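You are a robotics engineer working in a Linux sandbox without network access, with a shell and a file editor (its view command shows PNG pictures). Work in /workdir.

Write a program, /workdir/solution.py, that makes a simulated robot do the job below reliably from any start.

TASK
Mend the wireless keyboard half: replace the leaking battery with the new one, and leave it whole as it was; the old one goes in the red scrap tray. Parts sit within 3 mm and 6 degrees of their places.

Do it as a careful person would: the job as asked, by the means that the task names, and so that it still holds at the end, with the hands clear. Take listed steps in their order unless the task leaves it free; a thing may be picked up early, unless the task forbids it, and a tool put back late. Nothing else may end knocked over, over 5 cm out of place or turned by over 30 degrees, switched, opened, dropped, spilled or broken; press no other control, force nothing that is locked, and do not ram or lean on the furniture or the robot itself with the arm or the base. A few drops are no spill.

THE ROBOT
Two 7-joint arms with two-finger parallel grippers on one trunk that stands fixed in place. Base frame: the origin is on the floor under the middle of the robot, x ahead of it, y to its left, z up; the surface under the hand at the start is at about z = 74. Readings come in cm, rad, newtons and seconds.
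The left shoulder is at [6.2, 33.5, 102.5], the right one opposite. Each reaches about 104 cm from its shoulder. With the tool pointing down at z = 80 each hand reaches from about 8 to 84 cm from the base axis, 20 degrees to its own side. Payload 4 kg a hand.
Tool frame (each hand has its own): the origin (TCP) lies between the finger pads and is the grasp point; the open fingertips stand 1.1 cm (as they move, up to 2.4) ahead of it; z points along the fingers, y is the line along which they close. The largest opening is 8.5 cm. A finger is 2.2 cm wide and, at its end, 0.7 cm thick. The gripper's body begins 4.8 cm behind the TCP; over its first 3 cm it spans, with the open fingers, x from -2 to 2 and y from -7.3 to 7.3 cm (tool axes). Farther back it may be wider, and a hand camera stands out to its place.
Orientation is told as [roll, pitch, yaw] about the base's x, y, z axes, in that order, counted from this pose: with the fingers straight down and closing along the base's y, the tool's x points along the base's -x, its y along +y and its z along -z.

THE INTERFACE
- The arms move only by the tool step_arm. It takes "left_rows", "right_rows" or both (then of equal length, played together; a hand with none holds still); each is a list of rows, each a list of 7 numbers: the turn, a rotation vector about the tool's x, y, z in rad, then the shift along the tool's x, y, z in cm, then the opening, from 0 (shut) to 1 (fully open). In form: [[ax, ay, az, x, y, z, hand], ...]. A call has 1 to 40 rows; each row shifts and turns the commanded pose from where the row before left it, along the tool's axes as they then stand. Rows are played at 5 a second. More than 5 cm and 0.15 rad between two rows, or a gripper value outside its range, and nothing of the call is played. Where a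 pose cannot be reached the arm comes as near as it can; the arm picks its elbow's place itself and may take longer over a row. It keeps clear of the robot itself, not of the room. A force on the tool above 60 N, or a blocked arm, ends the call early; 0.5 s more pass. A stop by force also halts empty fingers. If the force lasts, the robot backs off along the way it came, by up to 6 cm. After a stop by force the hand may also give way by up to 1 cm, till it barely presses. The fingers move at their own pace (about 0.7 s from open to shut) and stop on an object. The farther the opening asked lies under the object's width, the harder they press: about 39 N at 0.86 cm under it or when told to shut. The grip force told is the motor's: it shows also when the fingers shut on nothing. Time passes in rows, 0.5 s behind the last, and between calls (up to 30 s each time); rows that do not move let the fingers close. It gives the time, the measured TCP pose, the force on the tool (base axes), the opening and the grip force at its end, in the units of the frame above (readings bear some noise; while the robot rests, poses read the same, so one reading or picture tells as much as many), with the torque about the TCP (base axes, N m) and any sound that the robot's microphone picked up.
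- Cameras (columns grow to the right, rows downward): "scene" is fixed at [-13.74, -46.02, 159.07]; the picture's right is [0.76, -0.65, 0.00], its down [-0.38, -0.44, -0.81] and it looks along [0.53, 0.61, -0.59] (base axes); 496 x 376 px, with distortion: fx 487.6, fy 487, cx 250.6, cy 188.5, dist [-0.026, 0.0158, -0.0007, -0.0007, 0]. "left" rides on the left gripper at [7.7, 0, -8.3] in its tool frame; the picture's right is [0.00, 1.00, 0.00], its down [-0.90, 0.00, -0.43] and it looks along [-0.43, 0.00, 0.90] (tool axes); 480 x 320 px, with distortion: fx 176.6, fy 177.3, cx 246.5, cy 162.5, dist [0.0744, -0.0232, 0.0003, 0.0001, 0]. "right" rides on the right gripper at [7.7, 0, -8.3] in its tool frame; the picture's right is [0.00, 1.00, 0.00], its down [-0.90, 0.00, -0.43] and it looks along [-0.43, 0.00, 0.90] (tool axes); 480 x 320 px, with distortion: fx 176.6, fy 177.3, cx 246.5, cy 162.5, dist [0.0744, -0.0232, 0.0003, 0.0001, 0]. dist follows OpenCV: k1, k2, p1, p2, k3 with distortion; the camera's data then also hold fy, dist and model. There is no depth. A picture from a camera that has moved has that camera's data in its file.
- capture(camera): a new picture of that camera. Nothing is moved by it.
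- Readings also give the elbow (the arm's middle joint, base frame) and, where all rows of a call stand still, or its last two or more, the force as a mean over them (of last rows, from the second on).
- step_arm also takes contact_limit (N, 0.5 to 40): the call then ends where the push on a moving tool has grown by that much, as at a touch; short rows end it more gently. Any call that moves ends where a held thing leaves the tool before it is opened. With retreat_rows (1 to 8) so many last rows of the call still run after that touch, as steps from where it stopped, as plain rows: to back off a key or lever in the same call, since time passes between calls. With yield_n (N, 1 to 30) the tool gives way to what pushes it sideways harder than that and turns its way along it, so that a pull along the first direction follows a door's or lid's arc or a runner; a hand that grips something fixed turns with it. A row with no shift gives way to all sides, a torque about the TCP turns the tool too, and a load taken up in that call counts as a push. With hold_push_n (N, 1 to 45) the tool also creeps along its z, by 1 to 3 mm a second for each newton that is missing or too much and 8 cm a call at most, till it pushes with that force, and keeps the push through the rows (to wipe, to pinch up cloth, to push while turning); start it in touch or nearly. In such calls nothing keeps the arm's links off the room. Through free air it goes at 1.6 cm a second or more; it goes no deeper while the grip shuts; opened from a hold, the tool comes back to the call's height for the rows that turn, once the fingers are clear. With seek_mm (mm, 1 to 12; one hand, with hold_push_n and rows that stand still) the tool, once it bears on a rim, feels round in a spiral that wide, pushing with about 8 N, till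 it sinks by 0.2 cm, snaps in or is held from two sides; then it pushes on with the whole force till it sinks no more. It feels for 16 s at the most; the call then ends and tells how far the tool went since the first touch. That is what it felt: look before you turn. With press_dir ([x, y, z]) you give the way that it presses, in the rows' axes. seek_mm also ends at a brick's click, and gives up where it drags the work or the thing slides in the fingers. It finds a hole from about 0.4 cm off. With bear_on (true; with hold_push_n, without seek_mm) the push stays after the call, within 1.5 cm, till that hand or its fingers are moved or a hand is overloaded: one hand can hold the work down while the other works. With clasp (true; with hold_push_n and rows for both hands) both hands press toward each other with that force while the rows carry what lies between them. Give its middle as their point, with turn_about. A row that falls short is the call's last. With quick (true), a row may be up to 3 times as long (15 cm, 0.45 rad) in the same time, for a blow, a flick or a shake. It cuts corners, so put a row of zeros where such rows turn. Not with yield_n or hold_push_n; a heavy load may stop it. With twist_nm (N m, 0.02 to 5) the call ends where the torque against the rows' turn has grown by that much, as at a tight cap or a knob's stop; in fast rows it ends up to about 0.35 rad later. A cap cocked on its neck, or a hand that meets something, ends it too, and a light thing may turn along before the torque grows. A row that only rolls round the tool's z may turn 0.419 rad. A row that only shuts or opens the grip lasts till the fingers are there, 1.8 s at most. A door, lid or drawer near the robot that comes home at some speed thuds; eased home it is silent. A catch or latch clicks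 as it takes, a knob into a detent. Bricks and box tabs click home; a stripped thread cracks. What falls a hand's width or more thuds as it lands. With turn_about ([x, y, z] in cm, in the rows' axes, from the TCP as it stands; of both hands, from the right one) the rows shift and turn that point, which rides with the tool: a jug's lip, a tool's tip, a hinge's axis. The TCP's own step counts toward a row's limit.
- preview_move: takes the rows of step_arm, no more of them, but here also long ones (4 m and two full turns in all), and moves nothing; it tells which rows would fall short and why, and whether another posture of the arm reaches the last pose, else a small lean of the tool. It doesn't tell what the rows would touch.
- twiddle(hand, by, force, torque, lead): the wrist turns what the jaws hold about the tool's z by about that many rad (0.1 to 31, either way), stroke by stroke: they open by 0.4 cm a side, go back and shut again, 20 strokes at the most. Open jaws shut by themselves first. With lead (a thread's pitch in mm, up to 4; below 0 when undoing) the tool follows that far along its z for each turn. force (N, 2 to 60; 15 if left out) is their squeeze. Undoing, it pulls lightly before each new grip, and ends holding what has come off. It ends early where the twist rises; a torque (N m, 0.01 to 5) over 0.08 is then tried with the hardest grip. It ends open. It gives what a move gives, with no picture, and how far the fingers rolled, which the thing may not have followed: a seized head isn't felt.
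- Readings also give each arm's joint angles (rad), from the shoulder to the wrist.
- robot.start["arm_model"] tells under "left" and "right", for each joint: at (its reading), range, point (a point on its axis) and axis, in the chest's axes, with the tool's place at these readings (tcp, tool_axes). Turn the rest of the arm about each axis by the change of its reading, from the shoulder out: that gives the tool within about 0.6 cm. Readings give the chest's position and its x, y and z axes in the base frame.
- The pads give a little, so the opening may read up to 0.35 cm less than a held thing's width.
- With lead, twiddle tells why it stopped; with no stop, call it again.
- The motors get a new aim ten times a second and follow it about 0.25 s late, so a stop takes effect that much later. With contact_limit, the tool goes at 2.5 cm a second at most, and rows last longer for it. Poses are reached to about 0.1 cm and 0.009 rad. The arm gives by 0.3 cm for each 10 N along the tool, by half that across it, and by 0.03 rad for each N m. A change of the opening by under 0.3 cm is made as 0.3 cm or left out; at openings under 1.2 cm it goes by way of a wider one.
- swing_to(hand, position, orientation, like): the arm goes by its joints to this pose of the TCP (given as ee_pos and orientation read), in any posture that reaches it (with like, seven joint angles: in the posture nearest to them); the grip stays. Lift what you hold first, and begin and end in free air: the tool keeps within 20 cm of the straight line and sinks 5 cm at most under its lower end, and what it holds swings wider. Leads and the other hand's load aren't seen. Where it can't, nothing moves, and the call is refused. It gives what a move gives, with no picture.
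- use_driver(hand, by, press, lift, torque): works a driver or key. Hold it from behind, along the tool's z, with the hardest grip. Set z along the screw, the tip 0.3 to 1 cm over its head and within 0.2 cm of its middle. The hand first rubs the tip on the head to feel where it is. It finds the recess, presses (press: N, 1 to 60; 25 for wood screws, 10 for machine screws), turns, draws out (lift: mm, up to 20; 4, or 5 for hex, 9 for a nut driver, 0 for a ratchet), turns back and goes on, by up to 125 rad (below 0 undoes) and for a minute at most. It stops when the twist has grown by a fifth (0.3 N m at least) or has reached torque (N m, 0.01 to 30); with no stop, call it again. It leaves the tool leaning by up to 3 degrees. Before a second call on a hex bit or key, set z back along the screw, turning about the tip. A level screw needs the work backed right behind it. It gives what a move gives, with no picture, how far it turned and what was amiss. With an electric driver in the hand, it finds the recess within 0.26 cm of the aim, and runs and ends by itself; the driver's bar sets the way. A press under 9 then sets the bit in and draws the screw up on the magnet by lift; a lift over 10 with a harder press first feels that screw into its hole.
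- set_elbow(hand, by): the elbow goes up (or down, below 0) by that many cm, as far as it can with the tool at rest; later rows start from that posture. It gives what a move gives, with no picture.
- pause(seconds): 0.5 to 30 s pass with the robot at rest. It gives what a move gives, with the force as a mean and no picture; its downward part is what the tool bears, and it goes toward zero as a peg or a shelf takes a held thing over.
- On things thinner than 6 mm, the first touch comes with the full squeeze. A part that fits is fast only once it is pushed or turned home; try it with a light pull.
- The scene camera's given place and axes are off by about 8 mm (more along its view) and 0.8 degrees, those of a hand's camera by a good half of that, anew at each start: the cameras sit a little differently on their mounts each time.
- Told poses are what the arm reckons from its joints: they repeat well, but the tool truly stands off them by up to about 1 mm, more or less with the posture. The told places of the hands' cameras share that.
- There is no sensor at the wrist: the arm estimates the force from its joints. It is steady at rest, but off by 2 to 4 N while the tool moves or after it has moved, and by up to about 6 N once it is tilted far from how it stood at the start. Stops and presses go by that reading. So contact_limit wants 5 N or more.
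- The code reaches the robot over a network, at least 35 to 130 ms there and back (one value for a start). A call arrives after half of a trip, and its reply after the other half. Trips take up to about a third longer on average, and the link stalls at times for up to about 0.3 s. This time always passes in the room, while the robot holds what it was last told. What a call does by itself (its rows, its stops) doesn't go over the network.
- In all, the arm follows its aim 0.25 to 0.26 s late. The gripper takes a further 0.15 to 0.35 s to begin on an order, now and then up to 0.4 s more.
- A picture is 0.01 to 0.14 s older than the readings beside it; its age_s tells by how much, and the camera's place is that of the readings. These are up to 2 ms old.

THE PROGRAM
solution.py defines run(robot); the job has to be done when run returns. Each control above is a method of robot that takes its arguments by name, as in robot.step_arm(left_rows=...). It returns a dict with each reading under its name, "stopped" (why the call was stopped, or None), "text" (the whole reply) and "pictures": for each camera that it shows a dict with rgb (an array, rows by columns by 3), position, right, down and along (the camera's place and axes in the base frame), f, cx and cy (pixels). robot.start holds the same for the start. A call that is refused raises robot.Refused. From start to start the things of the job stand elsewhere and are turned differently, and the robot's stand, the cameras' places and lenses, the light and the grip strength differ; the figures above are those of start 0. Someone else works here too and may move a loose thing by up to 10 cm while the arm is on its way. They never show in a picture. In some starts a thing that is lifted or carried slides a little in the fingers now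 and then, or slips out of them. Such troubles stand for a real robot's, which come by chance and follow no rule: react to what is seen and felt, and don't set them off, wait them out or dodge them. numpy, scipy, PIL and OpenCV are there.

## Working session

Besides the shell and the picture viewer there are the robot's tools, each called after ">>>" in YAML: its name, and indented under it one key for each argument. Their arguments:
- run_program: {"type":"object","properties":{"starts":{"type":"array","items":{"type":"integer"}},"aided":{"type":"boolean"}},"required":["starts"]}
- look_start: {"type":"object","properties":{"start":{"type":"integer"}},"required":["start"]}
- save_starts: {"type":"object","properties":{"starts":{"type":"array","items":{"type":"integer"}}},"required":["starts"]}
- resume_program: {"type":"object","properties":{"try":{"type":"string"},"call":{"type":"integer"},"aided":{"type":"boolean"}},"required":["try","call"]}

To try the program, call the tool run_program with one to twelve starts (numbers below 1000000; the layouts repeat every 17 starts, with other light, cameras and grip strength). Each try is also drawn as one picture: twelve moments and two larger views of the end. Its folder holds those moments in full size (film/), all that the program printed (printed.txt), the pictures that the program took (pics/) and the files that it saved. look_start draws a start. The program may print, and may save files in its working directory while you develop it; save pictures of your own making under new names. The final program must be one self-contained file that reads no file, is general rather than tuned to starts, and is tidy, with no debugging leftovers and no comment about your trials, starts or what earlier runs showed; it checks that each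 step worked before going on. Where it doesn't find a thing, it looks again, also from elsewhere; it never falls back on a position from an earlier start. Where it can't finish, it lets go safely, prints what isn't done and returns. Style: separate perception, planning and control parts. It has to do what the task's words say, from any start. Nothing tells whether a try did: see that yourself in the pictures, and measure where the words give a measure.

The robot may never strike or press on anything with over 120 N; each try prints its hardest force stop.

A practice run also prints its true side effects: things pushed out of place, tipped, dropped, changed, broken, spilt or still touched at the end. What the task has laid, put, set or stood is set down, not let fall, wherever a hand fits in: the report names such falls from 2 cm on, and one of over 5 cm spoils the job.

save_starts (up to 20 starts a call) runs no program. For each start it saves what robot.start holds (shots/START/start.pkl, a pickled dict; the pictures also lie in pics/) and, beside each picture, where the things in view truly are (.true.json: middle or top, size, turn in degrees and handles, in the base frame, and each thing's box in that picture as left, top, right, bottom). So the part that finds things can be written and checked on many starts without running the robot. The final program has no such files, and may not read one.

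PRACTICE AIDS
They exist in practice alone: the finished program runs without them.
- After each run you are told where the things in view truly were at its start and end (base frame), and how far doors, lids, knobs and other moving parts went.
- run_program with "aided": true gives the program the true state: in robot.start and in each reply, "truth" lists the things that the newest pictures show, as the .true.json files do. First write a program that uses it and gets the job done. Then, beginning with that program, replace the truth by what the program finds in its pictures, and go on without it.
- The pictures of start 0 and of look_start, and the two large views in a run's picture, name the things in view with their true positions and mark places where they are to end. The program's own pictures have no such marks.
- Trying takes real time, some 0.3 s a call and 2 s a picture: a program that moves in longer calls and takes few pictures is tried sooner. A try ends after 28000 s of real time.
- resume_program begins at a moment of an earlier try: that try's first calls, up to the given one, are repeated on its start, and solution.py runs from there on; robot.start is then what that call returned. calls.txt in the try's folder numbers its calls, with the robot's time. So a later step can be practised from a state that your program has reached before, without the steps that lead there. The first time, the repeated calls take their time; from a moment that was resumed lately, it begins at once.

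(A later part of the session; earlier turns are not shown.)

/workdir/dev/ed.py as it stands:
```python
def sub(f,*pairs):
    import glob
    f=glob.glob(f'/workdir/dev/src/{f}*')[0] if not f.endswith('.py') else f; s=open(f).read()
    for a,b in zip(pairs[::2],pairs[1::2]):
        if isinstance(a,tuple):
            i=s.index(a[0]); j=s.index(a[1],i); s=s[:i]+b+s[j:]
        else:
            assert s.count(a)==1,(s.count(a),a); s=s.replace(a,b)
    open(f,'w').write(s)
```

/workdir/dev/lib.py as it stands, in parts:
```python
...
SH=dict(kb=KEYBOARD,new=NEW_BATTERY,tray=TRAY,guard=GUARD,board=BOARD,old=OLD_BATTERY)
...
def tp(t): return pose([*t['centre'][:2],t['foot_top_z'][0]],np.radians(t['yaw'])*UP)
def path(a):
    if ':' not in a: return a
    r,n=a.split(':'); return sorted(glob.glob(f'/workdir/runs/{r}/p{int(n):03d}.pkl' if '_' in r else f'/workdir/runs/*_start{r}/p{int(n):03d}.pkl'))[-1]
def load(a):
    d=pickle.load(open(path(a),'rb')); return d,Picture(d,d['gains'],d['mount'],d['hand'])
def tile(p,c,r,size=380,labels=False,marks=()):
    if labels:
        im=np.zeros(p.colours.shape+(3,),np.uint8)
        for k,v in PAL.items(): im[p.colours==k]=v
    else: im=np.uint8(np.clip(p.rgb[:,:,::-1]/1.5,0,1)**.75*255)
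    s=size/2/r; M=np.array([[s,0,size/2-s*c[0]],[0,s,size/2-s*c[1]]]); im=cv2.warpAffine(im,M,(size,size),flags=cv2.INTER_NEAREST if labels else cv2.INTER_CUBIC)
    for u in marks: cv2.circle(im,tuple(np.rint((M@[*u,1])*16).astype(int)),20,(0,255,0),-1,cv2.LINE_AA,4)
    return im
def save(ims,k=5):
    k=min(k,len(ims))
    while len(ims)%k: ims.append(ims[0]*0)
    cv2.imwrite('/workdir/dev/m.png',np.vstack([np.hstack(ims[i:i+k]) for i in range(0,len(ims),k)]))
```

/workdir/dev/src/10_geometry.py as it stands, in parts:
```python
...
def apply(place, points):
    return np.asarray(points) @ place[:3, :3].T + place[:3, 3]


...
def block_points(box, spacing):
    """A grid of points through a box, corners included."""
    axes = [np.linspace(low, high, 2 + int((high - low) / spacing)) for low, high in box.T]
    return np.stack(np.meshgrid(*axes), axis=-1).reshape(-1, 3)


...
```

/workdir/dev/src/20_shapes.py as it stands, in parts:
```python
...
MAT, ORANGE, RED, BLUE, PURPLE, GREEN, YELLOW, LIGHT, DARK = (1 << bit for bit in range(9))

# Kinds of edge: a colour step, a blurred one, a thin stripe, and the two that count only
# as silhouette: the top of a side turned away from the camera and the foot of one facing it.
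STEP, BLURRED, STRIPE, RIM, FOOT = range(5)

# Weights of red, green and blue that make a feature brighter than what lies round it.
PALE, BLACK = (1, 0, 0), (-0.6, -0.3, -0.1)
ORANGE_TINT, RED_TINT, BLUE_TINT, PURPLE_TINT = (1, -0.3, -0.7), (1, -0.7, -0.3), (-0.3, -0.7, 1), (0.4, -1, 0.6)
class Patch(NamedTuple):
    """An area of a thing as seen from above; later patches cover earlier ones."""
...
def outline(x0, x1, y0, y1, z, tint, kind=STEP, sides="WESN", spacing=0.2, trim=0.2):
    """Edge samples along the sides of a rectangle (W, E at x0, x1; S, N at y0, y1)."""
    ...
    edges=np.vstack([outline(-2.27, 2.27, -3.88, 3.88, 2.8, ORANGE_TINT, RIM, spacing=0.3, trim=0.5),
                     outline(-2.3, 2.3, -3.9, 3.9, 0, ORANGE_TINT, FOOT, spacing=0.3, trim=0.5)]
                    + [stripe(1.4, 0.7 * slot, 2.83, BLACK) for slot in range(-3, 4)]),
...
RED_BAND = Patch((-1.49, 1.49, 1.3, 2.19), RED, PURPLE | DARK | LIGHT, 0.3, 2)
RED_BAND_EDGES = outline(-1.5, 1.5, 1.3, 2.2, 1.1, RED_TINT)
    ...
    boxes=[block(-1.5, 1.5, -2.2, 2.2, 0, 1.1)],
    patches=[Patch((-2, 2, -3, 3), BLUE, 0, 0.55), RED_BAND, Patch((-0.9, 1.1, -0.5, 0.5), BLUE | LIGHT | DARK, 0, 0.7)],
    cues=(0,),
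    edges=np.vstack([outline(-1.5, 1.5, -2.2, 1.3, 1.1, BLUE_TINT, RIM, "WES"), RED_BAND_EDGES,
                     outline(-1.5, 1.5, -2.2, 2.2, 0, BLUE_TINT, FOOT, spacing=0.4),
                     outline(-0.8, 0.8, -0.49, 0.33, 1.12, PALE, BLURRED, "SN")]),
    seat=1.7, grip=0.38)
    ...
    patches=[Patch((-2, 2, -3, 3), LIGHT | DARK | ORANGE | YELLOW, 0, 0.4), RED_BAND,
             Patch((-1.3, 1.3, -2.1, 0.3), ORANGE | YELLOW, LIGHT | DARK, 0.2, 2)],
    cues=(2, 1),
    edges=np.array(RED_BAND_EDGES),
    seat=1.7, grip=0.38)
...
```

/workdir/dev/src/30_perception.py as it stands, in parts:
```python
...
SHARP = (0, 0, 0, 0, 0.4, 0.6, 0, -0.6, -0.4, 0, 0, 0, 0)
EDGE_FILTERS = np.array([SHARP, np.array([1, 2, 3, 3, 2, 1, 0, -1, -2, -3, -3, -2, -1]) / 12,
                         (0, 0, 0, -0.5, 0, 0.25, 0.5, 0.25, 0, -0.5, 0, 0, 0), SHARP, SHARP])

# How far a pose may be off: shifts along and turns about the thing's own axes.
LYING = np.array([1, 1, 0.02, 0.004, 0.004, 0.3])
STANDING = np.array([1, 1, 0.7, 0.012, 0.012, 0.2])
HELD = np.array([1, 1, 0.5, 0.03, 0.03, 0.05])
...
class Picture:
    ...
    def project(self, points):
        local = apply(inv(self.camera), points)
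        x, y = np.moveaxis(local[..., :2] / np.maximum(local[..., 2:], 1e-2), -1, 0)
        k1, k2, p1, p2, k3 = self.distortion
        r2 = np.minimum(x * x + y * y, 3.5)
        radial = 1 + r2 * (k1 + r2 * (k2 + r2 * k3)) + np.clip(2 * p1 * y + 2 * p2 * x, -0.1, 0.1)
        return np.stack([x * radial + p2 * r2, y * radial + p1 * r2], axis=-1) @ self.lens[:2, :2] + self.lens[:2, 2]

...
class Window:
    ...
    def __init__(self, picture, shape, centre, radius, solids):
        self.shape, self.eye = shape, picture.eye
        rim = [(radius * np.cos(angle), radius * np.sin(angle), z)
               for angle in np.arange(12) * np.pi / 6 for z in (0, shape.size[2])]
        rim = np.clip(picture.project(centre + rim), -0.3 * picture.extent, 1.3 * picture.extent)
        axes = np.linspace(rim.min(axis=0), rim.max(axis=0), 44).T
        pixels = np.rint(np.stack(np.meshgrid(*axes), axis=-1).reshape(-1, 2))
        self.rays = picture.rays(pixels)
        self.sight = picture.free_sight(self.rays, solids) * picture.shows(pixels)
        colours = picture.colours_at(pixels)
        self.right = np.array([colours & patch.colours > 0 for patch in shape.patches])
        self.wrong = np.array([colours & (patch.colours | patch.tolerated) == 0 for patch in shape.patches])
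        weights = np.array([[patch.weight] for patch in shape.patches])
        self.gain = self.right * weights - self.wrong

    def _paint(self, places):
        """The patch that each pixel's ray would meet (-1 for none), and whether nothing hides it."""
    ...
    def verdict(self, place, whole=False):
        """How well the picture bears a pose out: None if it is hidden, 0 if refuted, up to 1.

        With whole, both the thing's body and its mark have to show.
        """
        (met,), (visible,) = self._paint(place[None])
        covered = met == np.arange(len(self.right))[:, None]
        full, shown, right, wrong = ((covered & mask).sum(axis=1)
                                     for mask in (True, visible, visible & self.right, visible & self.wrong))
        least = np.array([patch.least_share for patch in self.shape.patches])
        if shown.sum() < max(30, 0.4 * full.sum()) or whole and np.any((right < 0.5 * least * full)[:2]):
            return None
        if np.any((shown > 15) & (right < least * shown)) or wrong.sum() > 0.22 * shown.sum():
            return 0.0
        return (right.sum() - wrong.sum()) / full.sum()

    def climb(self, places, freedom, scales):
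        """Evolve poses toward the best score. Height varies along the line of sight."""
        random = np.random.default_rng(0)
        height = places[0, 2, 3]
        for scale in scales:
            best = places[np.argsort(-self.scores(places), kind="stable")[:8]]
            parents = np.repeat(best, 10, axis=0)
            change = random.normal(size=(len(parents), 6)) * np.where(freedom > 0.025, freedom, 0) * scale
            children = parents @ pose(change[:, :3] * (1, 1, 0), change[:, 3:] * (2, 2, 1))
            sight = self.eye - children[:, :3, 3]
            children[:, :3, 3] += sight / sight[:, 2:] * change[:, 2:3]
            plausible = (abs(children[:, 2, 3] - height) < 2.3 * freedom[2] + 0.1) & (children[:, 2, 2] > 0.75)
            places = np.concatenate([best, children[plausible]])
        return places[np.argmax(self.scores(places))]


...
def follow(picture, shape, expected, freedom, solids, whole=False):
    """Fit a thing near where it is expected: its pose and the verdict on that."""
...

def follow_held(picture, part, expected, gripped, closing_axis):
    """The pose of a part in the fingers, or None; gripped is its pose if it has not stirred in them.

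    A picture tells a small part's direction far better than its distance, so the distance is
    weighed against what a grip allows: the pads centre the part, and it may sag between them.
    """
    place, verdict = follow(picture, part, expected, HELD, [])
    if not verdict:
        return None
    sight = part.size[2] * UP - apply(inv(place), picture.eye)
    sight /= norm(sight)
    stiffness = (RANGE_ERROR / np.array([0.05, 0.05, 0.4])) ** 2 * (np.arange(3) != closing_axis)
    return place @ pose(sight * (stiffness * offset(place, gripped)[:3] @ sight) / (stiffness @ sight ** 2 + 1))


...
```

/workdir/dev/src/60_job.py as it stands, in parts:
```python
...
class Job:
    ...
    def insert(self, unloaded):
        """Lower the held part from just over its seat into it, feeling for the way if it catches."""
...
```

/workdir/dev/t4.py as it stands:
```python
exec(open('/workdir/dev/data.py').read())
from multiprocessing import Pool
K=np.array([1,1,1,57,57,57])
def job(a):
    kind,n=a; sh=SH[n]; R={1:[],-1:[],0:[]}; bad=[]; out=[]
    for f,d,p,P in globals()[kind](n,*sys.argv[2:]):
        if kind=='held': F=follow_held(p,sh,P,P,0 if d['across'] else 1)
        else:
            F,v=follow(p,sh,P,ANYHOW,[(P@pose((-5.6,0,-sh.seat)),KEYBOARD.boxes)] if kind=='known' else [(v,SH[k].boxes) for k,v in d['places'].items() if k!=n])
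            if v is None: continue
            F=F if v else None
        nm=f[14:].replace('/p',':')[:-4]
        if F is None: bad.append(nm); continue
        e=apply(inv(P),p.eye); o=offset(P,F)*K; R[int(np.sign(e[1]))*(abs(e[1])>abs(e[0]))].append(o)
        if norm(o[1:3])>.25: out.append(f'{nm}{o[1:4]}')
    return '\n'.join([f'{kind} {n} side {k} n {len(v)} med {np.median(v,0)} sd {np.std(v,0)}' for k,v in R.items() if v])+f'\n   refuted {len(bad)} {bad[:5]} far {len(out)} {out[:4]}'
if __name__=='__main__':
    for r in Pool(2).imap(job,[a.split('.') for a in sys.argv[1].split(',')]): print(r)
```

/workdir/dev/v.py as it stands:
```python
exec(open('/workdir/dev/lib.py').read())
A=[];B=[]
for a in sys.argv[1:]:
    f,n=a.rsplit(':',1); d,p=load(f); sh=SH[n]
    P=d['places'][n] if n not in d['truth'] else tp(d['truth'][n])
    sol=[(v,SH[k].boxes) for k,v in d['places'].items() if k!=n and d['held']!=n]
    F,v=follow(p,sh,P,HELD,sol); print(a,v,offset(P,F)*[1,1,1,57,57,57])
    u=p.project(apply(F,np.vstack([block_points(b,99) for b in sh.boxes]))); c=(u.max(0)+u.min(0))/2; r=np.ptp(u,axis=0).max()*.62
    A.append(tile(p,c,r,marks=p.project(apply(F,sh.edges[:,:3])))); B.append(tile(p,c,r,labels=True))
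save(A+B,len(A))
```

```bash
cd /workdir && awk '$1>=118 && $1<=150' runs/016_start0/log.txt | grep -v "see kb" | sed 's/q5,7.*\] *//; s/  */ /g' | cut -c1-165
```

```text
118 166 step_arm travel/rise/move [55.02, 15.95, 82.39] -169 F [0.1, 0.0, 1.0] w 4.29 
119 168 step_arm pick/travel/follow [42.95, 22.71, 82.52] -168 F [-1.1, -0.1, 0.4] w 4.29 
120 168 see board err [-0.11 -0.22 0.02 -0.04 0.02 -0.8 ] tilt 0 0.1s
120 168 grasp board lean 0 across True final True
121 170 step_arm bring/pick/move [42.95, 22.73, 78.25] -168 F [-0.4, 0.2, 0.5] w 4.29 
122 170 see board err [-0.08 -0.26 0.04 -0.18 0.01 -0.84] tilt 0 0.1s
123 172 step_arm bring/pick/move [42.93, 22.74, 76.77] -169 F [-0.5, -0.8, 1.0] w 4.29 
124 174 step_arm bring/pick/set_opening [42.97, 22.69, 76.8] -169 F [0.2, -0.5, 1.4] w 3.0 
125 176 step_arm pick/rise/move [42.98, 22.73, 80.77] -169 F [1.1, 0.2, 1.6] w 3.0 
126 176 hold board [-0.02 0.02 0.06 0.17 0.29 -0.4 ] err [-0.03 -0.23 0.07 0.1 0.3 -0.23] tilt 0 
127 178 step_arm carry/travel/follow [55.14, 16.05, 80.66] -168 F [0.2, -0.6, 0.3] w 2.89 
128 178 hold board [ 0.03 -0.01 -0.33 -0.93 -0.25 -0.19] err [-0.03 -0.3 0.23 -1.23 -0.06 -0.85] tilt 1 seat [-0.08 0.08 1.01 -1.25 -0.17 -0.14] SLID
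128 178 see old err [ 0.27 -0.34 -0.39 -0.01 -0.09 -0.7 ] tilt 0 1.0s
129 180 step_arm bring/put/move [55.03, 15.91, 80.42] -168 F [-0.8, -0.9, 0.7] w 2.89 
130 180 hold board [-0.03 0.01 -0.02 0.23 -0.01 0.02] err [-0.03 -0.25 0.07 0.09 0.05 -0.37] tilt 0 seat [-0.04 0.01 0.74 0.08 -0.05 0.25] 
131 181 step_arm put/insert/move [55.07, 15.92, 80.34] -168 F [-0.9, -1.0, 1.1] w 2.89 
132 183 step_arm put/insert/move [55.09, 15.91, 80.29] -168 F [-0.8, -1.0, 1.1] w 2.89 stopped in row 5 (left hand): the force on the tool changed by as much 
133 183 hold board [ 0.02 -0.01 0.02 -0.16 -0.03 0.09] err [ 0. -0.19 0.16 0.04 0.02 -0.22] tilt 0 seat [ 0.01 0.05 0.64 -0.04 -0.21 0.44] 
134 184 step_arm put/insert/move [55.09, 15.91, 80.29] -168 F [-0.6, -0.7, 0.7] w 2.89 
135 185 step_arm put/insert/move [55.08, 15.87, 80.29] -168 F [-0.6, -0.3, 0.6] w 2.89 stopped in row 5 (left hand): the force on the tool changed by as much 
136 185 hold board [-0.03 0. -0. 0.2 -0.03 0.05] err [-0.09 -0.19 0.16 0.25 -0. -0.75] tilt 0 seat [ 0.01 0.04 0.61 0.26 -0.01 -0.14] 
137 186 step_arm put/insert/move [54.98, 15.98, 80.23] -168 F [-0.6, -0.5, 0.5] w 2.89 
138 188 step_arm put/insert/move [55.01, 15.94, 80.23] -168 F [-1.0, -0.2, 1.2] w 2.89 stopped in row 6 (left hand): the force on the tool changed by as much 
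139 205 step_arm put/insert/feel_in [54.93, 15.88, 79.89] -169 F [0.1, -3.0, 5.8] w 2.89 
140 206 step_arm insert/ease_off/move [54.95, 15.89, 79.89] -168 F [-0.5, -1.5, 4.2] w 2.89 
141 206 hold board [ 0.04 -0.01 0.22 -2.37 -0.91 0.25] err [-0.09 -0.26 0.38 -2.93 -0.61 -0.38] tilt 1 seat [ 0.03 -0.13 0.43 -2.9 -0.53 0.25] 
142 207 step_arm put/insert/move [54.83, 15.83, 79.89] -168 F [-2.9, -2.5, 3.7] w 2.89 
143 209 step_arm put/insert/move [54.83, 15.83, 79.91] -168 F [-1.6, -1.7, 1.2] w 2.89 stopped in row 5 (left hand): the force on the tool changed by as much 
144 224 step_arm put/insert/feel_in [54.74, 15.83, 79.94] -168 F [0.2, -1.1, 1.1] w 2.89 
145 224 hold board [-0.04 0.03 -0.22 3.25 0.82 -0.3 ] err [-0.11 -0.17 0.32 4.1 0.49 -0.38] tilt 3 seat [-0.03 -0.13 0.29 4.08 0.42 0.24] 
146 225 step_arm insert/push_home/move [54.75, 15.83, 79.93] -168 F [-0.2, -0.4, 3.0] w 2.89 
147 226 step_arm insert/push_home/move [54.75, 15.83, 79.92] -168 F [-1.2, 0.1, 7.1] w 2.89 
148 227 step_arm insert/push_home/move [54.76, 15.83, 79.92] -168 F [-1.7, 0.2, 8.9] w 2.89 
149 227 step_arm insert/push_home/move [54.77, 15.84, 79.91] -168 F [-2.8, 0.6, 12.6] w 2.89 
150 228 step_arm insert/push_home/move [54.77, 15.84, 79.9] -168 F [-3.2, 0.8, 14.6] w 2.89 
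```

```bash
cd /workdir && cat > dev/lg.sh <<'E'
#!/bin/bash
awk -v a=$2 -v b=$3 '$1>=a && $1<=b' /workdir/runs/$1/log.txt | grep -vE "${4:-see kb}" | sed 's/q5,7 \[[^]]*\] *//; s/step_arm //; s/stopped in row \([0-9]*\) ([a-z]* hand): the force on the tool changed.*much /TOUCH/; s/  */ /g; s/, / /g' | cut -c1-${5:-165}
E
chmod +x dev/lg.sh; grep -E "SLID|MOVED" runs/016_start{2,15,6,8,16,5}/log.txt | sed 's/runs.016_start//; s/log.txt://; s/  */ /g' | cut -c1-130 | head -14; dev/lg.sh 016_start15 58 110 "see kb|pick/move" 150 | head -44
```

```text
2/ 47 74 hold board [ 0.02 -0.04 0.27 -0.16 0.03 0.09] err [ 0.07 -0.21 0.37 -0.07 -0.07 0.4 ] tilt 0 seat [ 0.03 -0.03 1.69 -0.04
2/322 569 hold board [-0.01 -0. 0.27 -3.39 -0.03 -0.12] err [ 0.08 -0.11 0.61 -3.42 -0.05 -0.04] tilt 1 seat [ 0. -0.01 0.66 -3.38
6/ 47 80 hold board [ 0.04 -0.04 0.24 -0.24 0.88 -0.36] err [ 0.24 0.06 0.43 -0.18 0.84 -1.3 ] tilt 0 seat [ 0.2 -0.08 1.68 -0.12 
8/ 47 70 hold board [ 0. -0.03 0.27 0.44 0.08 -0.03] err [-0.08 -0.21 0.28 0.3 0.18 0.44] tilt 0 seat [-0.08 -0.04 1.7 0.44 0.08 -
16/ 47 74 hold board [ 0.04 0.03 0.32 -0.49 0.08 -0.04] err [-0.05 0.17 0.35 -0.65 0.34 0.04] tilt 0 seat [-0.08 0.01 1.69 -0.49 0
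5/ 43 66 hold board [ 0.03 0.03 0.5 3.19 -0.82 0.05] err [ 0.08 -0.04 0.61 3.36 -0.95 0.03] tilt 0 seat [ 0.08 0.02 1.88 3.19 -0.7
 59 91 bring/pick/set_opening [55.71 20.92 78.52] -154 F [0.0 2.5 2.8] w 3.0 
 60 93 pick/rise/move [55.68 20.77 80.78] -154 F [0.4 -0.4 0.4] w 3.0 
 61 93 hold old [ 0.04 -0.05 -0.15 -1.75 0.09 -0.06] err [ 0.28 -0.21 -0.06 -1.75 -0.01 0.38] tilt 0 seat [ 0.17 -0.14 2.11 -1.75 0.04 -0.06] 
 61 93 see board NOT FOUND 0.6s
 62 95 carry/travel/follow [55.19 8.85 80.9] -174 F [-0.4 -1.3 0.7] w 0.0 stopped in row 5 (left hand): the held thing left the tool; the comman 
 62 95 !! Dropped a part slipped out of the fingers
 63 96 note_drop/rise/move [55.2 8.82 84.91] -173 F [-1.3 -0.6 0.3] w 0.0 
 64 98 bring/note_drop/set_opening [55.23 8.83 84.91] -173 F [-1.7 -0.5 0.7] w 4.37 
 65 98 see old err [ 0.22 0.21 0.89 17.7 3.64 -0.95] tilt 19 loose 1.3s
 65 98 see tray err [ 0.22 -0.05 -0.03 0. 0. -0.05] tilt 0 0.1s
 65 98 CHECK old tray False False
 65 98 grasp old lean 0 across False final False
 66 102 pick/travel/follow [55.22 10.04 83.58] -135 F [-1.9 -0.5 1.5] w 4.37 
 67 104 pick/travel/follow [55.26 11.07 82.41] -95 F [-0.2 0.4 0.7] w 4.37 
 68 105 set_elbow pick/travel/follow [55.27 11.06 82.44] -95 F [-0.6 -0.2 0.1] w 4.37 
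 69 106 bring/pick/set_opening [55.28 11.04 82.42] -95 F [-0.8 -0.7 0.5] w 5.78 
 70 106 see old err [ 0.81 -0.69 1.21 15.96 1.48 -107.17] tilt 19 loose 1.8s
 70 106 grasp old lean 12 across True final False
 71 110 pick/travel/follow [54.66 11.13 82.44] -111 F [-1.1 -1.8 2.2] w 5.78 
 72 111 bring/pick/set_opening [54.67 11.13 82.44] -111 F [-1.1 -1.9 2.0] w 4.37 
 73 111 see old err [ 0.19 0.09 0.95 12.3 0.27 -0.27] tilt 19 loose 1.4s
 73 111 grasp old lean 0 across False final False
 74 115 pick/travel/follow [55.38 11.22 82.3] -95 F [-0.6 -2.2 2.3] w 4.37 
 75 116 bring/pick/set_opening [55.39 11.22 82.31] -95 F [-0.5 -1.7 2.1] w 5.78 
 76 116 see old err [-0.16 0.01 1.48 13.68 3.74 0.42] tilt 19 loose 0.0s
 76 116 grasp old lean 0 across False final False
 78 118 see old err [ -0.99 -0.66 2.9 -18.42 23.39 -96.41] tilt 19 loose 2.0s
 78 118 !! Setback the leaking battery has moved
 79 118 see old err [ -0.97 -0.63 2.93 -19.48 23.32 -100.47] tilt 19 loose 0.1s
 79 118 see tray err [ 0.29 0.02 -0.03 -0. -0. -5.32] tilt 0 0.1s
 79 118 CHECK old tray False False
 79 118 grasp old lean 0 across True final True
 80 122 travel/rise/move [55.0 11.43 82.42] -94 F [-1.2 0.3 2.3] w 5.78 
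 81 124 pick/travel/follow [55.05 11.3 82.73] -108 F [-0.9 1.0 0.8] w 5.78 
 82 125 set_elbow pick/travel/follow [55.02 11.27 82.67] -108 F [-0.8 0.6 -0.2] w 5.78 
 83 127 bring/pick/set_opening [55.02 11.26 82.67] -108 F [-1.0 0.5 -0.2] w 4.37 
 84 127 see old NOT FOUND loose 1.6s
 84 127 see board err [ 0.17 -0.13 -0.02 0.01 -0.01 -0.3 ] tilt 0 0.1s
 85 130 find/travel/follow [54.04 10.69 84.87] -150 F [-2.2 0.8 1.3] w 4.37 
 86 132 set_elbow find/travel/follow [54.11 10.74 84.79] -150 F [-2.2 0.3 1.0] w 4.37 
 87 133 find/travel/follow [53.21 10.2 87.06] 171 F [-1.0 -0.2 -0.4] w 4.37 
 88 135 set_elbow find/travel/follow [53.21 10.19 87.03] 171 F [-1.3 -1.5 0.5] w 4.37 
 89 136 find/travel/follow [52.28 9.66 89.27] 131 F [-0.5 0.4 1.3] w 4.37 
 90 138 set_elbow find/travel/follow [52.26 9.65 89.27] 131 F [0.0 1.4 1.0] w 4.37 
```

```bash
cd /workdir && export OMP_NUM_THREADS=1; dev/lg.sh 016_start15 91 110 "see kb|set_elbow|travel" 130 | head -30; cat > dev/c.py <<'E'
exec(open('/workdir/dev/lib.py').read())
A=[]
for a in sys.argv[1:]:
    f,n=a.rsplit(':',1); d,p=load(f); sh=SH[n]
    P=d['places'][n] if n not in d['truth'] else tp(d['truth'][n])
    u=p.project(apply(P,np.vstack([block_points(b,99) for b in sh.boxes]))); c=(u.max(0)+u.min(0))/2; r=np.ptp(u,axis=0).max()*1.1
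    A.append(tile(p,c,r,280))
save(A)
E
python3 dev/c.py 15:65:old 15:70:old 15:76:old 15:78:old 15:84:old
```

```text
 95 143 see old err [ 0.5 -0.27 1.5 9.09 -2.11 -1.35] tilt 19 loose 0.6s
 95 143 grasp old lean 0 across False final False
 97 147 bring/pick/set_opening [55.2 11.05 82.43] 84 F [-2.3 -0.2 1.8] w 5.78 
 98 147 see old err [ 0.31 -0.08 0.95 10.97 0.6 0.02] tilt 19 loose 0.0s
 98 147 grasp old lean 0 across False final False
 99 150 bring/pick/move [55.03 11.09 78.66] 85 F [-1.3 1.3 1.9] w 5.78 
100 150 see old err [ 0.04 0.07 0.61 14.48 2.31 0.03] tilt 19 loose 0.0s
101 152 bring/pick/move [55.34 11.33 77.08] 85 F [-0.5 1.0 1.8] w 5.78 
102 154 bring/pick/set_opening [55.34 11.34 77.12] 85 F [-0.8 0.6 1.3] w 4.45 
103 156 pick/rise/move [55.35 11.28 80.5] 85 F [-3.8 0.7 0.2] w 4.45 
104 156 hold old [-0.02 -0.08 -0.01 -0.01 0.47 0.91] err [ 0.08 0.01 0.55 14.49 2.6 1.01] tilt 18 
105 158 !! Dropped a part slipped out of the fingers
106 159 note_drop/rise/move [45.46 6.25 80.91] 85 F [-2.5 -1.5 0.0] w 0.0 stopped in row 1 (left hand): the held thing left the to
106 159 !! Dropped a part slipped out of the fingers
107 160 withdraw/rise/move [45.47 6.29 89.95] 85 F [-1.0 -1.2 0.4] w 0.0 
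107 160 END cpu 25
```

View /workdir/dev/m.png

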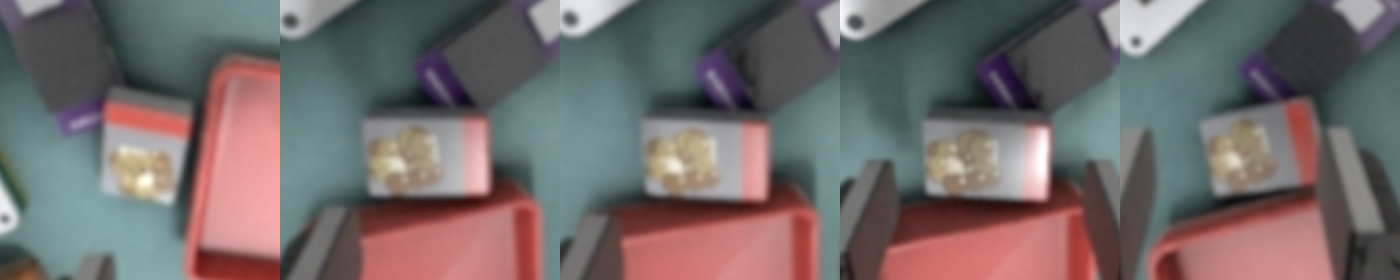

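```bash
cd /workdir && export OMP_NUM_THREADS=1; sed -i 's/A.append(tile(p,c,r,marks/A.append(tile(p,c,r,280,marks/; s/B.append(tile(p,c,r,labels/B.append(tile(p,c,r,280,labels/' dev/v.py; python3 dev/v.py 1:130:new 1:144:new 1:56:old 1:60:old 2:134:new
```

```text
1:130:new 0.0 [ 0.25 -0.    0.05 -0.1  -0.95  0.99]
1:144:new 0.6872791519434629 [-0.01  0.29 -0.27  1.51 -1.5  -1.19]
1:56:old 0.0 [ 0.22  0.08  0.19 -0.02  0.01  0.97]
1:60:old 0.0 [ 0.25 -0.13 -0.04 -2.33 -0.1   0.79]
2:134:new 0.8838582677165354 [ 0.04 -0.37 -0.1   5.18 -1.22  0.48]
```

View /workdir/dev/m.png

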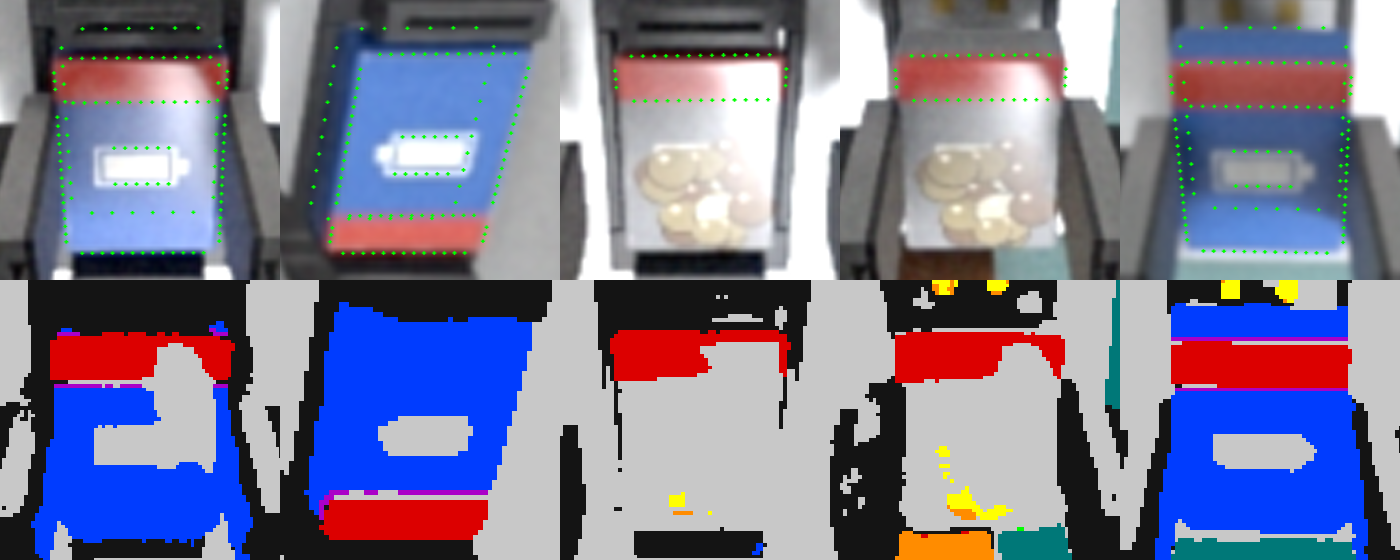

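```bash
cd /workdir && dev/lg.sh 016_start2 128 200 "see kb|set_elbow|travel|grasp|pick/move|ease_off" 200 | sed 's/hold \([a-z]*\) \[[^]]*\] err \[[^]]*\]/hold \1/' | cut -c1-125 | head -56
```

```text
128 178 see new err [-0. -0.34 0.07 -5.9 1.89 0. ] tilt 0 loose 0.0s
130 182 bring/pick/set_opening [51.85 15.4 78.53] 173 F [1.4 1.2 -0.1] w 3.0 
131 183 pick/rise/move [51.79 15.38 80.79] 173 F [0.7 1.9 0.8] w 3.0 
132 183 hold new tilt 0 seat [ 0. -0.38 2.24 -6.47 0.9 -0.33] 
134 184 hold new tilt 7 seat [ 0.03 0.02 2.3 -0.03 0.05 0.21] 
135 186 bring/put/move [51.81 15.45 79.37] 173 F [0.9 0.8 0.1] w 3.0 
136 186 hold new tilt 6 seat [ 0.05 0.03 0.72 1.46 -0.17 0.44] 
137 187 put/insert/move [51.86 15.42 79.31] 173 F [0.8 0.7 -1.6] w 3.0 
138 189 put/insert/move [51.85 15.44 78.72] 173 F [-0.1 1.5 0.3] w 3.0 stopped in row 10 (left hand): the force on the tool c
139 189 hold new tilt 5 seat [-0.02 -0.01 0.13 1.01 -0.24 0.17] 
140 191 put/let_go/set_opening [51.85 15.43 78.72] 173 F [0.0 1.2 -0.7] w 4.28 
141 192 let_go/rise/move [51.85 15.45 80.18] 173 F [2.1 0.4 -0.5] w 4.28 
142 192 see new err [ 0.08 -0.08 0.18 3.9 0.51 0.56] tilt 4 loose 0.0s
142 192 CHECK new kb True [-0. 0.18 0.12 0.07 0.01 0.01] [ 0.03 0.09 0. 0. 0. -0. ] False
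142 192 STEP board kb
145 195 see board err [ 0.05 -0.32 0.05 -0.09 -0.01 0.42] tilt 0 0.1s
145 195 see old err [ 0.9 -0.98 -0.36 0. 0. -90.36] tilt 0 1.0s
147 199 see board err [ 0.09 -0.33 0.08 -0.16 0. 0.44] tilt 0 0.1s
147 199 see old NOT FOUND 0.9s
149 203 bring/pick/set_opening [62.11 15.67 76.82] 173 F [2.9 1.7 1.4] w 3.0 
150 206 pick/rise/move [62.1 15.64 80.84] 173 F [2.8 0.0 -0.3] w 3.0 
151 206 hold board tilt 0 
153 207 hold board tilt 1 seat [ 0.07 -0.03 1.38 0.18 0.41 0.11] 
154 209 bring/put/move [51.86 15.48 80.04] 173 F [1.1 1.1 0.1] w 3.0 
155 209 hold board tilt 0 seat [-0.02 -0.02 0.68 0.76 0.1 -0.11] 
156 210 put/insert/move [51.92 15.4 79.96] 173 F [1.7 0.9 -0.1] w 3.0 
157 211 put/insert/move [51.9 15.39 79.95] 173 F [1.5 0.8 0.9] w 3.0 TOUCH
158 211 hold board tilt 1 seat [ 0.05 0.02 0.69 0.16 0.3 -0.06] 
159 212 put/insert/move [51.85 15.5 79.94] 173 F [1.2 1.7 -0.1] w 3.0 
160 214 put/insert/move [51.86 15.5 79.92] 173 F [0.7 2.0 0.4] w 3.0 TOUCH
161 214 hold board tilt 1 seat [-0.04 -0.02 0.59 0. 0. -0.18] 
162 215 put/insert/move [51.85 15.47 79.93] 174 F [-0.3 2.7 1.0] w 3.0 
163 217 put/insert/move [51.86 15.41 79.94] 173 F [1.7 1.2 1.8] w 3.0 TOUCH
164 234 put/insert/feel_in [51.78 15.52 79.52] 173 F [-6.0 -0.6 8.4] w 3.0 ['the left tool went since the first touch: [-0.09
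166 235 hold board tilt 1 seat [-0.06 -0.13 0.27 0.38 0.07 -0.11] 
167 236 insert/push_home/move [51.78 15.53 79.53] 173 F [-4.1 -0.1 5.2] w 3.0 
168 237 insert/push_home/move [51.77 15.53 79.52] 173 F [-5.1 0.2 8.8] w 3.0 
169 238 insert/push_home/move [51.77 15.53 79.52] 173 F [-5.8 0.4 11.0] w 3.0 
170 239 insert/push_home/move [51.77 15.53 79.51] 173 F [-6.4 0.7 13.0] w 3.0 
171 239 insert/push_home/move [51.77 15.53 79.5] 173 F [-7.5 1.1 16.8] w 3.0 
172 240 insert/push_home/move [51.7 15.48 79.41] 173 F [-7.5 1.6 16.6] w 3.0 ['heard: snap']
174 243 put/let_go/set_opening [51.7 15.48 79.41] 173 F [0.7 1.5 -0.4] w 4.28 
175 244 let_go/rise/move [51.74 15.6 80.84] 173 F [1.7 0.7 -1.3] w 4.28 
176 244 see board err [ 0.03 -0.16 0.35 1.04 0.71 0.2 ] tilt 0 loose 0.1s
176 244 CHECK board kb False [-0.01 -0.02 0.31 0.02 0.01 -0. ] [ 0.04 -0.01 0. 0. 0. -0. ] True
179 246 see board err [ 0.03 -0.22 0.42 1.65 -0.38 0.26] tilt 0 loose 0.0s
181 248 see board err [ 0.05 -0.18 0.38 1.45 0.88 0.16] tilt 0 loose 0.1s
183 251 bring/pick/set_opening [51.77 15.43 79.71] 173 F [1.7 3.8 0.8] w 2.89 
184 253 pick/rise/move [51.79 15.34 80.75] 173 F [2.5 2.6 -1.4] w 2.89 ['heard: pop']
185 253 hold board tilt 0 seat [ 0.09 -0.02 1.35 0.6 0.48 -0.15] 
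187 254 hold board tilt 0 seat [ 0.03 0.01 1.4 0.01 -0.41 -0.08] 
188 255 bring/put/move [51.81 15.53 80.21] 173 F [1.7 1.5 0.1] w 2.89 
189 255 hold board tilt 0 seat [-0.08 0.01 0.73 0.4 -0.41 0.04] 
190 256 put/insert/move [51.83 15.44 80.12] 173 F [2.1 1.8 0.9] w 2.89 
191 258 put/insert/move [51.79 15.43 79.82] 173 F [1.8 2.7 1.1] w 2.89 TOUCH
192 258 hold board tilt 1 seat [-0.02 -0.03 0.42 0.47 0.07 0.07] 
```

```bash
cd /workdir/dev && export OMP_NUM_THREADS=1 OPENBLAS_NUM_THREADS=1 && cat > /tmp/e.py <<'E'
import sys; sys.path.insert(0,'/workdir/dev')
from ed import sub
sub('20',('# Kinds of edge','# Weights of red'),'''# Kinds of edge: a colour step, a thin stripe, and the two that count only as silhouette:
# the top of a side turned away from the camera and the foot of one that faces it.
STEP, STRIPE, RIM, FOOT = range(4)

''',
'''0, BLUE_TINT, FOOT, spacing=0.4),
                     outline(-0.8, 0.8, -0.49, 0.33, 1.12, PALE, BLURRED, "SN")]),''','''0.12, BLUE_TINT, FOOT, spacing=0.6)]),''',
'Patch((-2, 2, -3, 3), BLUE, 0, 0.55), RED_BAND, Patch((-0.9, 1.1, -0.5, 0.5), BLUE | LIGHT | DARK, 0, 0.7)]','Patch((-2, 2, -3, 3), BLUE, LIGHT, 0.35), RED_BAND,\n             Patch((-0.9, 1.1, -0.5, 0.5), BLUE | LIGHT | DARK, 0, 0.7)]',
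'edges=np.array(RED_BAND_EDGES),','edges=np.vstack([outline(-1.5, 1.5, -2.2, 1.3, 1.1, RED_TINT, RIM, "WES"), RED_BAND_EDGES]),',
'LIGHT | DARK, 0.2, 2)','LIGHT | DARK, 0.08, 2)',
'outline(-2.3, 2.3, -3.9, 3.9, 0, ORANGE_TINT, FOOT, spacing=0.3','outline(-2.27, 2.27, -3.88, 3.88, 0.1, ORANGE_TINT, FOOT, spacing=0.6')
sub('30',('EDGE_FILTERS =','\n\n# How far a pose'),'EDGE_FILTERS = np.array([SHARP, (0, 0, 0, -0.5, 0, 0.25, 0.5, 0.25, 0, -0.5, 0, 0, 0), SHARP, SHARP])',
'self.gain = self.right * weights - self.wrong','self.gain = np.where(self.right, weights, np.where(self.wrong, -1, -0.2))',
("        With whole, both",'    def climb'),'''        Glare may wash colours out, so one cue is enough; with whole, as for a thing that is not
        expected there, its body and its mark have to show and all that shows has to be right.
        """
        (met,), (visible,) = self._paint(place[None])
        covered = met == np.arange(len(self.right))[:, None]
        full, shown, right, wrong = ((covered & mask).sum(axis=1)
                                     for mask in (True, visible, visible & self.right, visible & self.wrong))
        least = np.array([patch.least_share for patch in self.shape.patches])
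        if shown.sum() < max(30, 0.4 * full.sum()):
            return None
        wanting = (shown > 15) & (right < least * shown)
        if whole:
            refuted = wanting.any() or (right < 0.5 * least * full)[:2].any()
        else:
            refuted = (wanting | (shown <= 15))[list(self.shape.cues)].all()
        return 0.0 if refuted or wrong.sum() > 0.22 * shown.sum() else right.sum() / (full.sum() + wrong.sum())

''',
'def follow_held(picture, part, expected, gripped, closing_axis):','def follow_held(picture, part, expected, gripped, closing_axis, solids):',
'follow(picture, part, expected, HELD, [])','follow(picture, part, expected, HELD, solids)')
sub('t4.py',"0 if d['across'] else 1)","0 if d['across'] else 1,[(v,SH[k].boxes) for k,v in d['places'].items() if k!=n])","if norm(o[1:3])>.25:","if abs(o[1])>.15 or abs(o[3])>2.5:")
E
python3 /tmp/e.py; python3 t4.py held.new,known.new,lying.new,lying.board,held.old,known.old
```

```text
held new side 1 n 16 med [-0.   -0.02 -0.03 -0.66 -0.47  0.12] sd [0.08 0.03 0.11 1.34 0.58 0.43]
held new side -1 n 2 med [-0.1   0.01 -0.02 -0.49 -0.16  0.78] sd [0.01 0.   0.02 0.   0.07 0.05]
held new side 0 n 4 med [-0.06  0.04  0.03  0.07 -0.08 -0.58] sd [0.04 0.14 0.05 0.22 0.58 0.18]
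   refuted 0 [] far 2 ['015_start1:086[ 0.22  0.05 -0.13]', '016_start2:132[ 0.02 -0.3   4.17]']
known new side 1 n 7 med [ 0.02 -0.02  0.01  0.51  0.06  0.46] sd [0.02 0.08 0.07 1.27 0.27 0.29]
known new side -1 n 2 med [-0.07  0.19 -0.42 -0.36 -1.02 -0.38] sd [0.12 0.16 0.31 3.12 1.94 1.1 ]
known new side 0 n 1 med [ 0.23  0.12 -0.41  1.07  1.3   0.  ] sd [0. 0. 0. 0. 0. 0.]
   refuted 0 [] far 3 ['015_start1:142[ 0.04 -0.12 -3.48]', '015_start1:144[ 0.35 -0.73  2.76]', '016_start2:142[0.18 0.12 3.92]']
lying new side 1 n 6 med [ 0.02 -0.05 -0.06  0.16 -0.06 -0.07] sd [0.02 0.05 0.09 0.67 0.4  0.2 ]
lying new side -1 n 3 med [-0.    0.14 -0.1  -1.83 -0.34  0.13] sd [0.1  0.07 0.01 0.55 0.37 0.33]
lying new side 0 n 9 med [-0.12 -0.02 -0.14 -0.64 -0.09  0.47] sd [0.07 0.1  0.07 1.91 3.51 0.51]
   refuted 0 [] far 5 ['015_start1:078[-0.06 -0.24 -5.34]', '015_start1:091[-0.01 -0.2  -3.77]', '015_start1:092[-0.02 -0.17 -4.15]', '016_start0:076[-0.32 -0.14 -0.32]']
lying board side 1 n 13 med [-0.02  0.15 -0.03 -0.07  0.26  0.07] sd [0.05 0.13 0.05 0.75 0.26 0.16]
lying board side -1 n 21 med [ 0.    0.05  0.14  0.85 -0.53  0.16] sd [0.07 0.11 0.09 1.36 1.81 0.23]
lying board side 0 n 9 med [-0.12  0.27  0.1  -0.29  0.09  0.13] sd [0.08 0.19 0.06 1.   0.35 0.17]
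   refuted 0 [] far 22 ['014_start5:062[-0.16  0.02  0.42]', '014_start5:067[-0.18  0.05 -0.13]', '015_start1:056[ 0.28 -0.01  0.82]', '015_start1:063[0.26 0.21 2.52]']
held old side 1 n 7 med [ 0.04 -0.03 -0.11  0.43 -0.07 -0.03] sd [0.07 0.04 0.07 1.62 0.32 0.19]
held old side 0 n 1 med [-0.02 -0.1  -0.01 -0.93  0.67  1.32] sd [0. 0. 0. 0. 0. 0.]
   refuted 0 [] far 1 ['015_start1:063[ 0.04 -0.16  2.87]']
known old side 1 n 8 med [-0.11  0.06 -0.07  2.92  3.48 -1.93] sd [0.04 0.1  0.18 0.96 2.14 1.  ]
known old side -1 n 2 med [-0.03 -0.14  0.23 -3.95 -2.56 -2.67] sd [0.01 0.05 0.08 0.11 0.05 0.07]
known old side 0 n 2 med [ -0.74  -0.49   0.67 -10.14   0.24  -1.52] sd [ 0.54  0.35  0.99 11.25  0.53  0.97]
   refuted 1 ['015_start1:054'] far 10 ['014_start5:053[-0.19  0.31 -4.06]', '014_start5:055[-0.09  0.15 -3.84]', '015_start1:056[0.12 0.02 2.75]', '016_start0:053[ -0.83   1.66 -21.4 ]']
```

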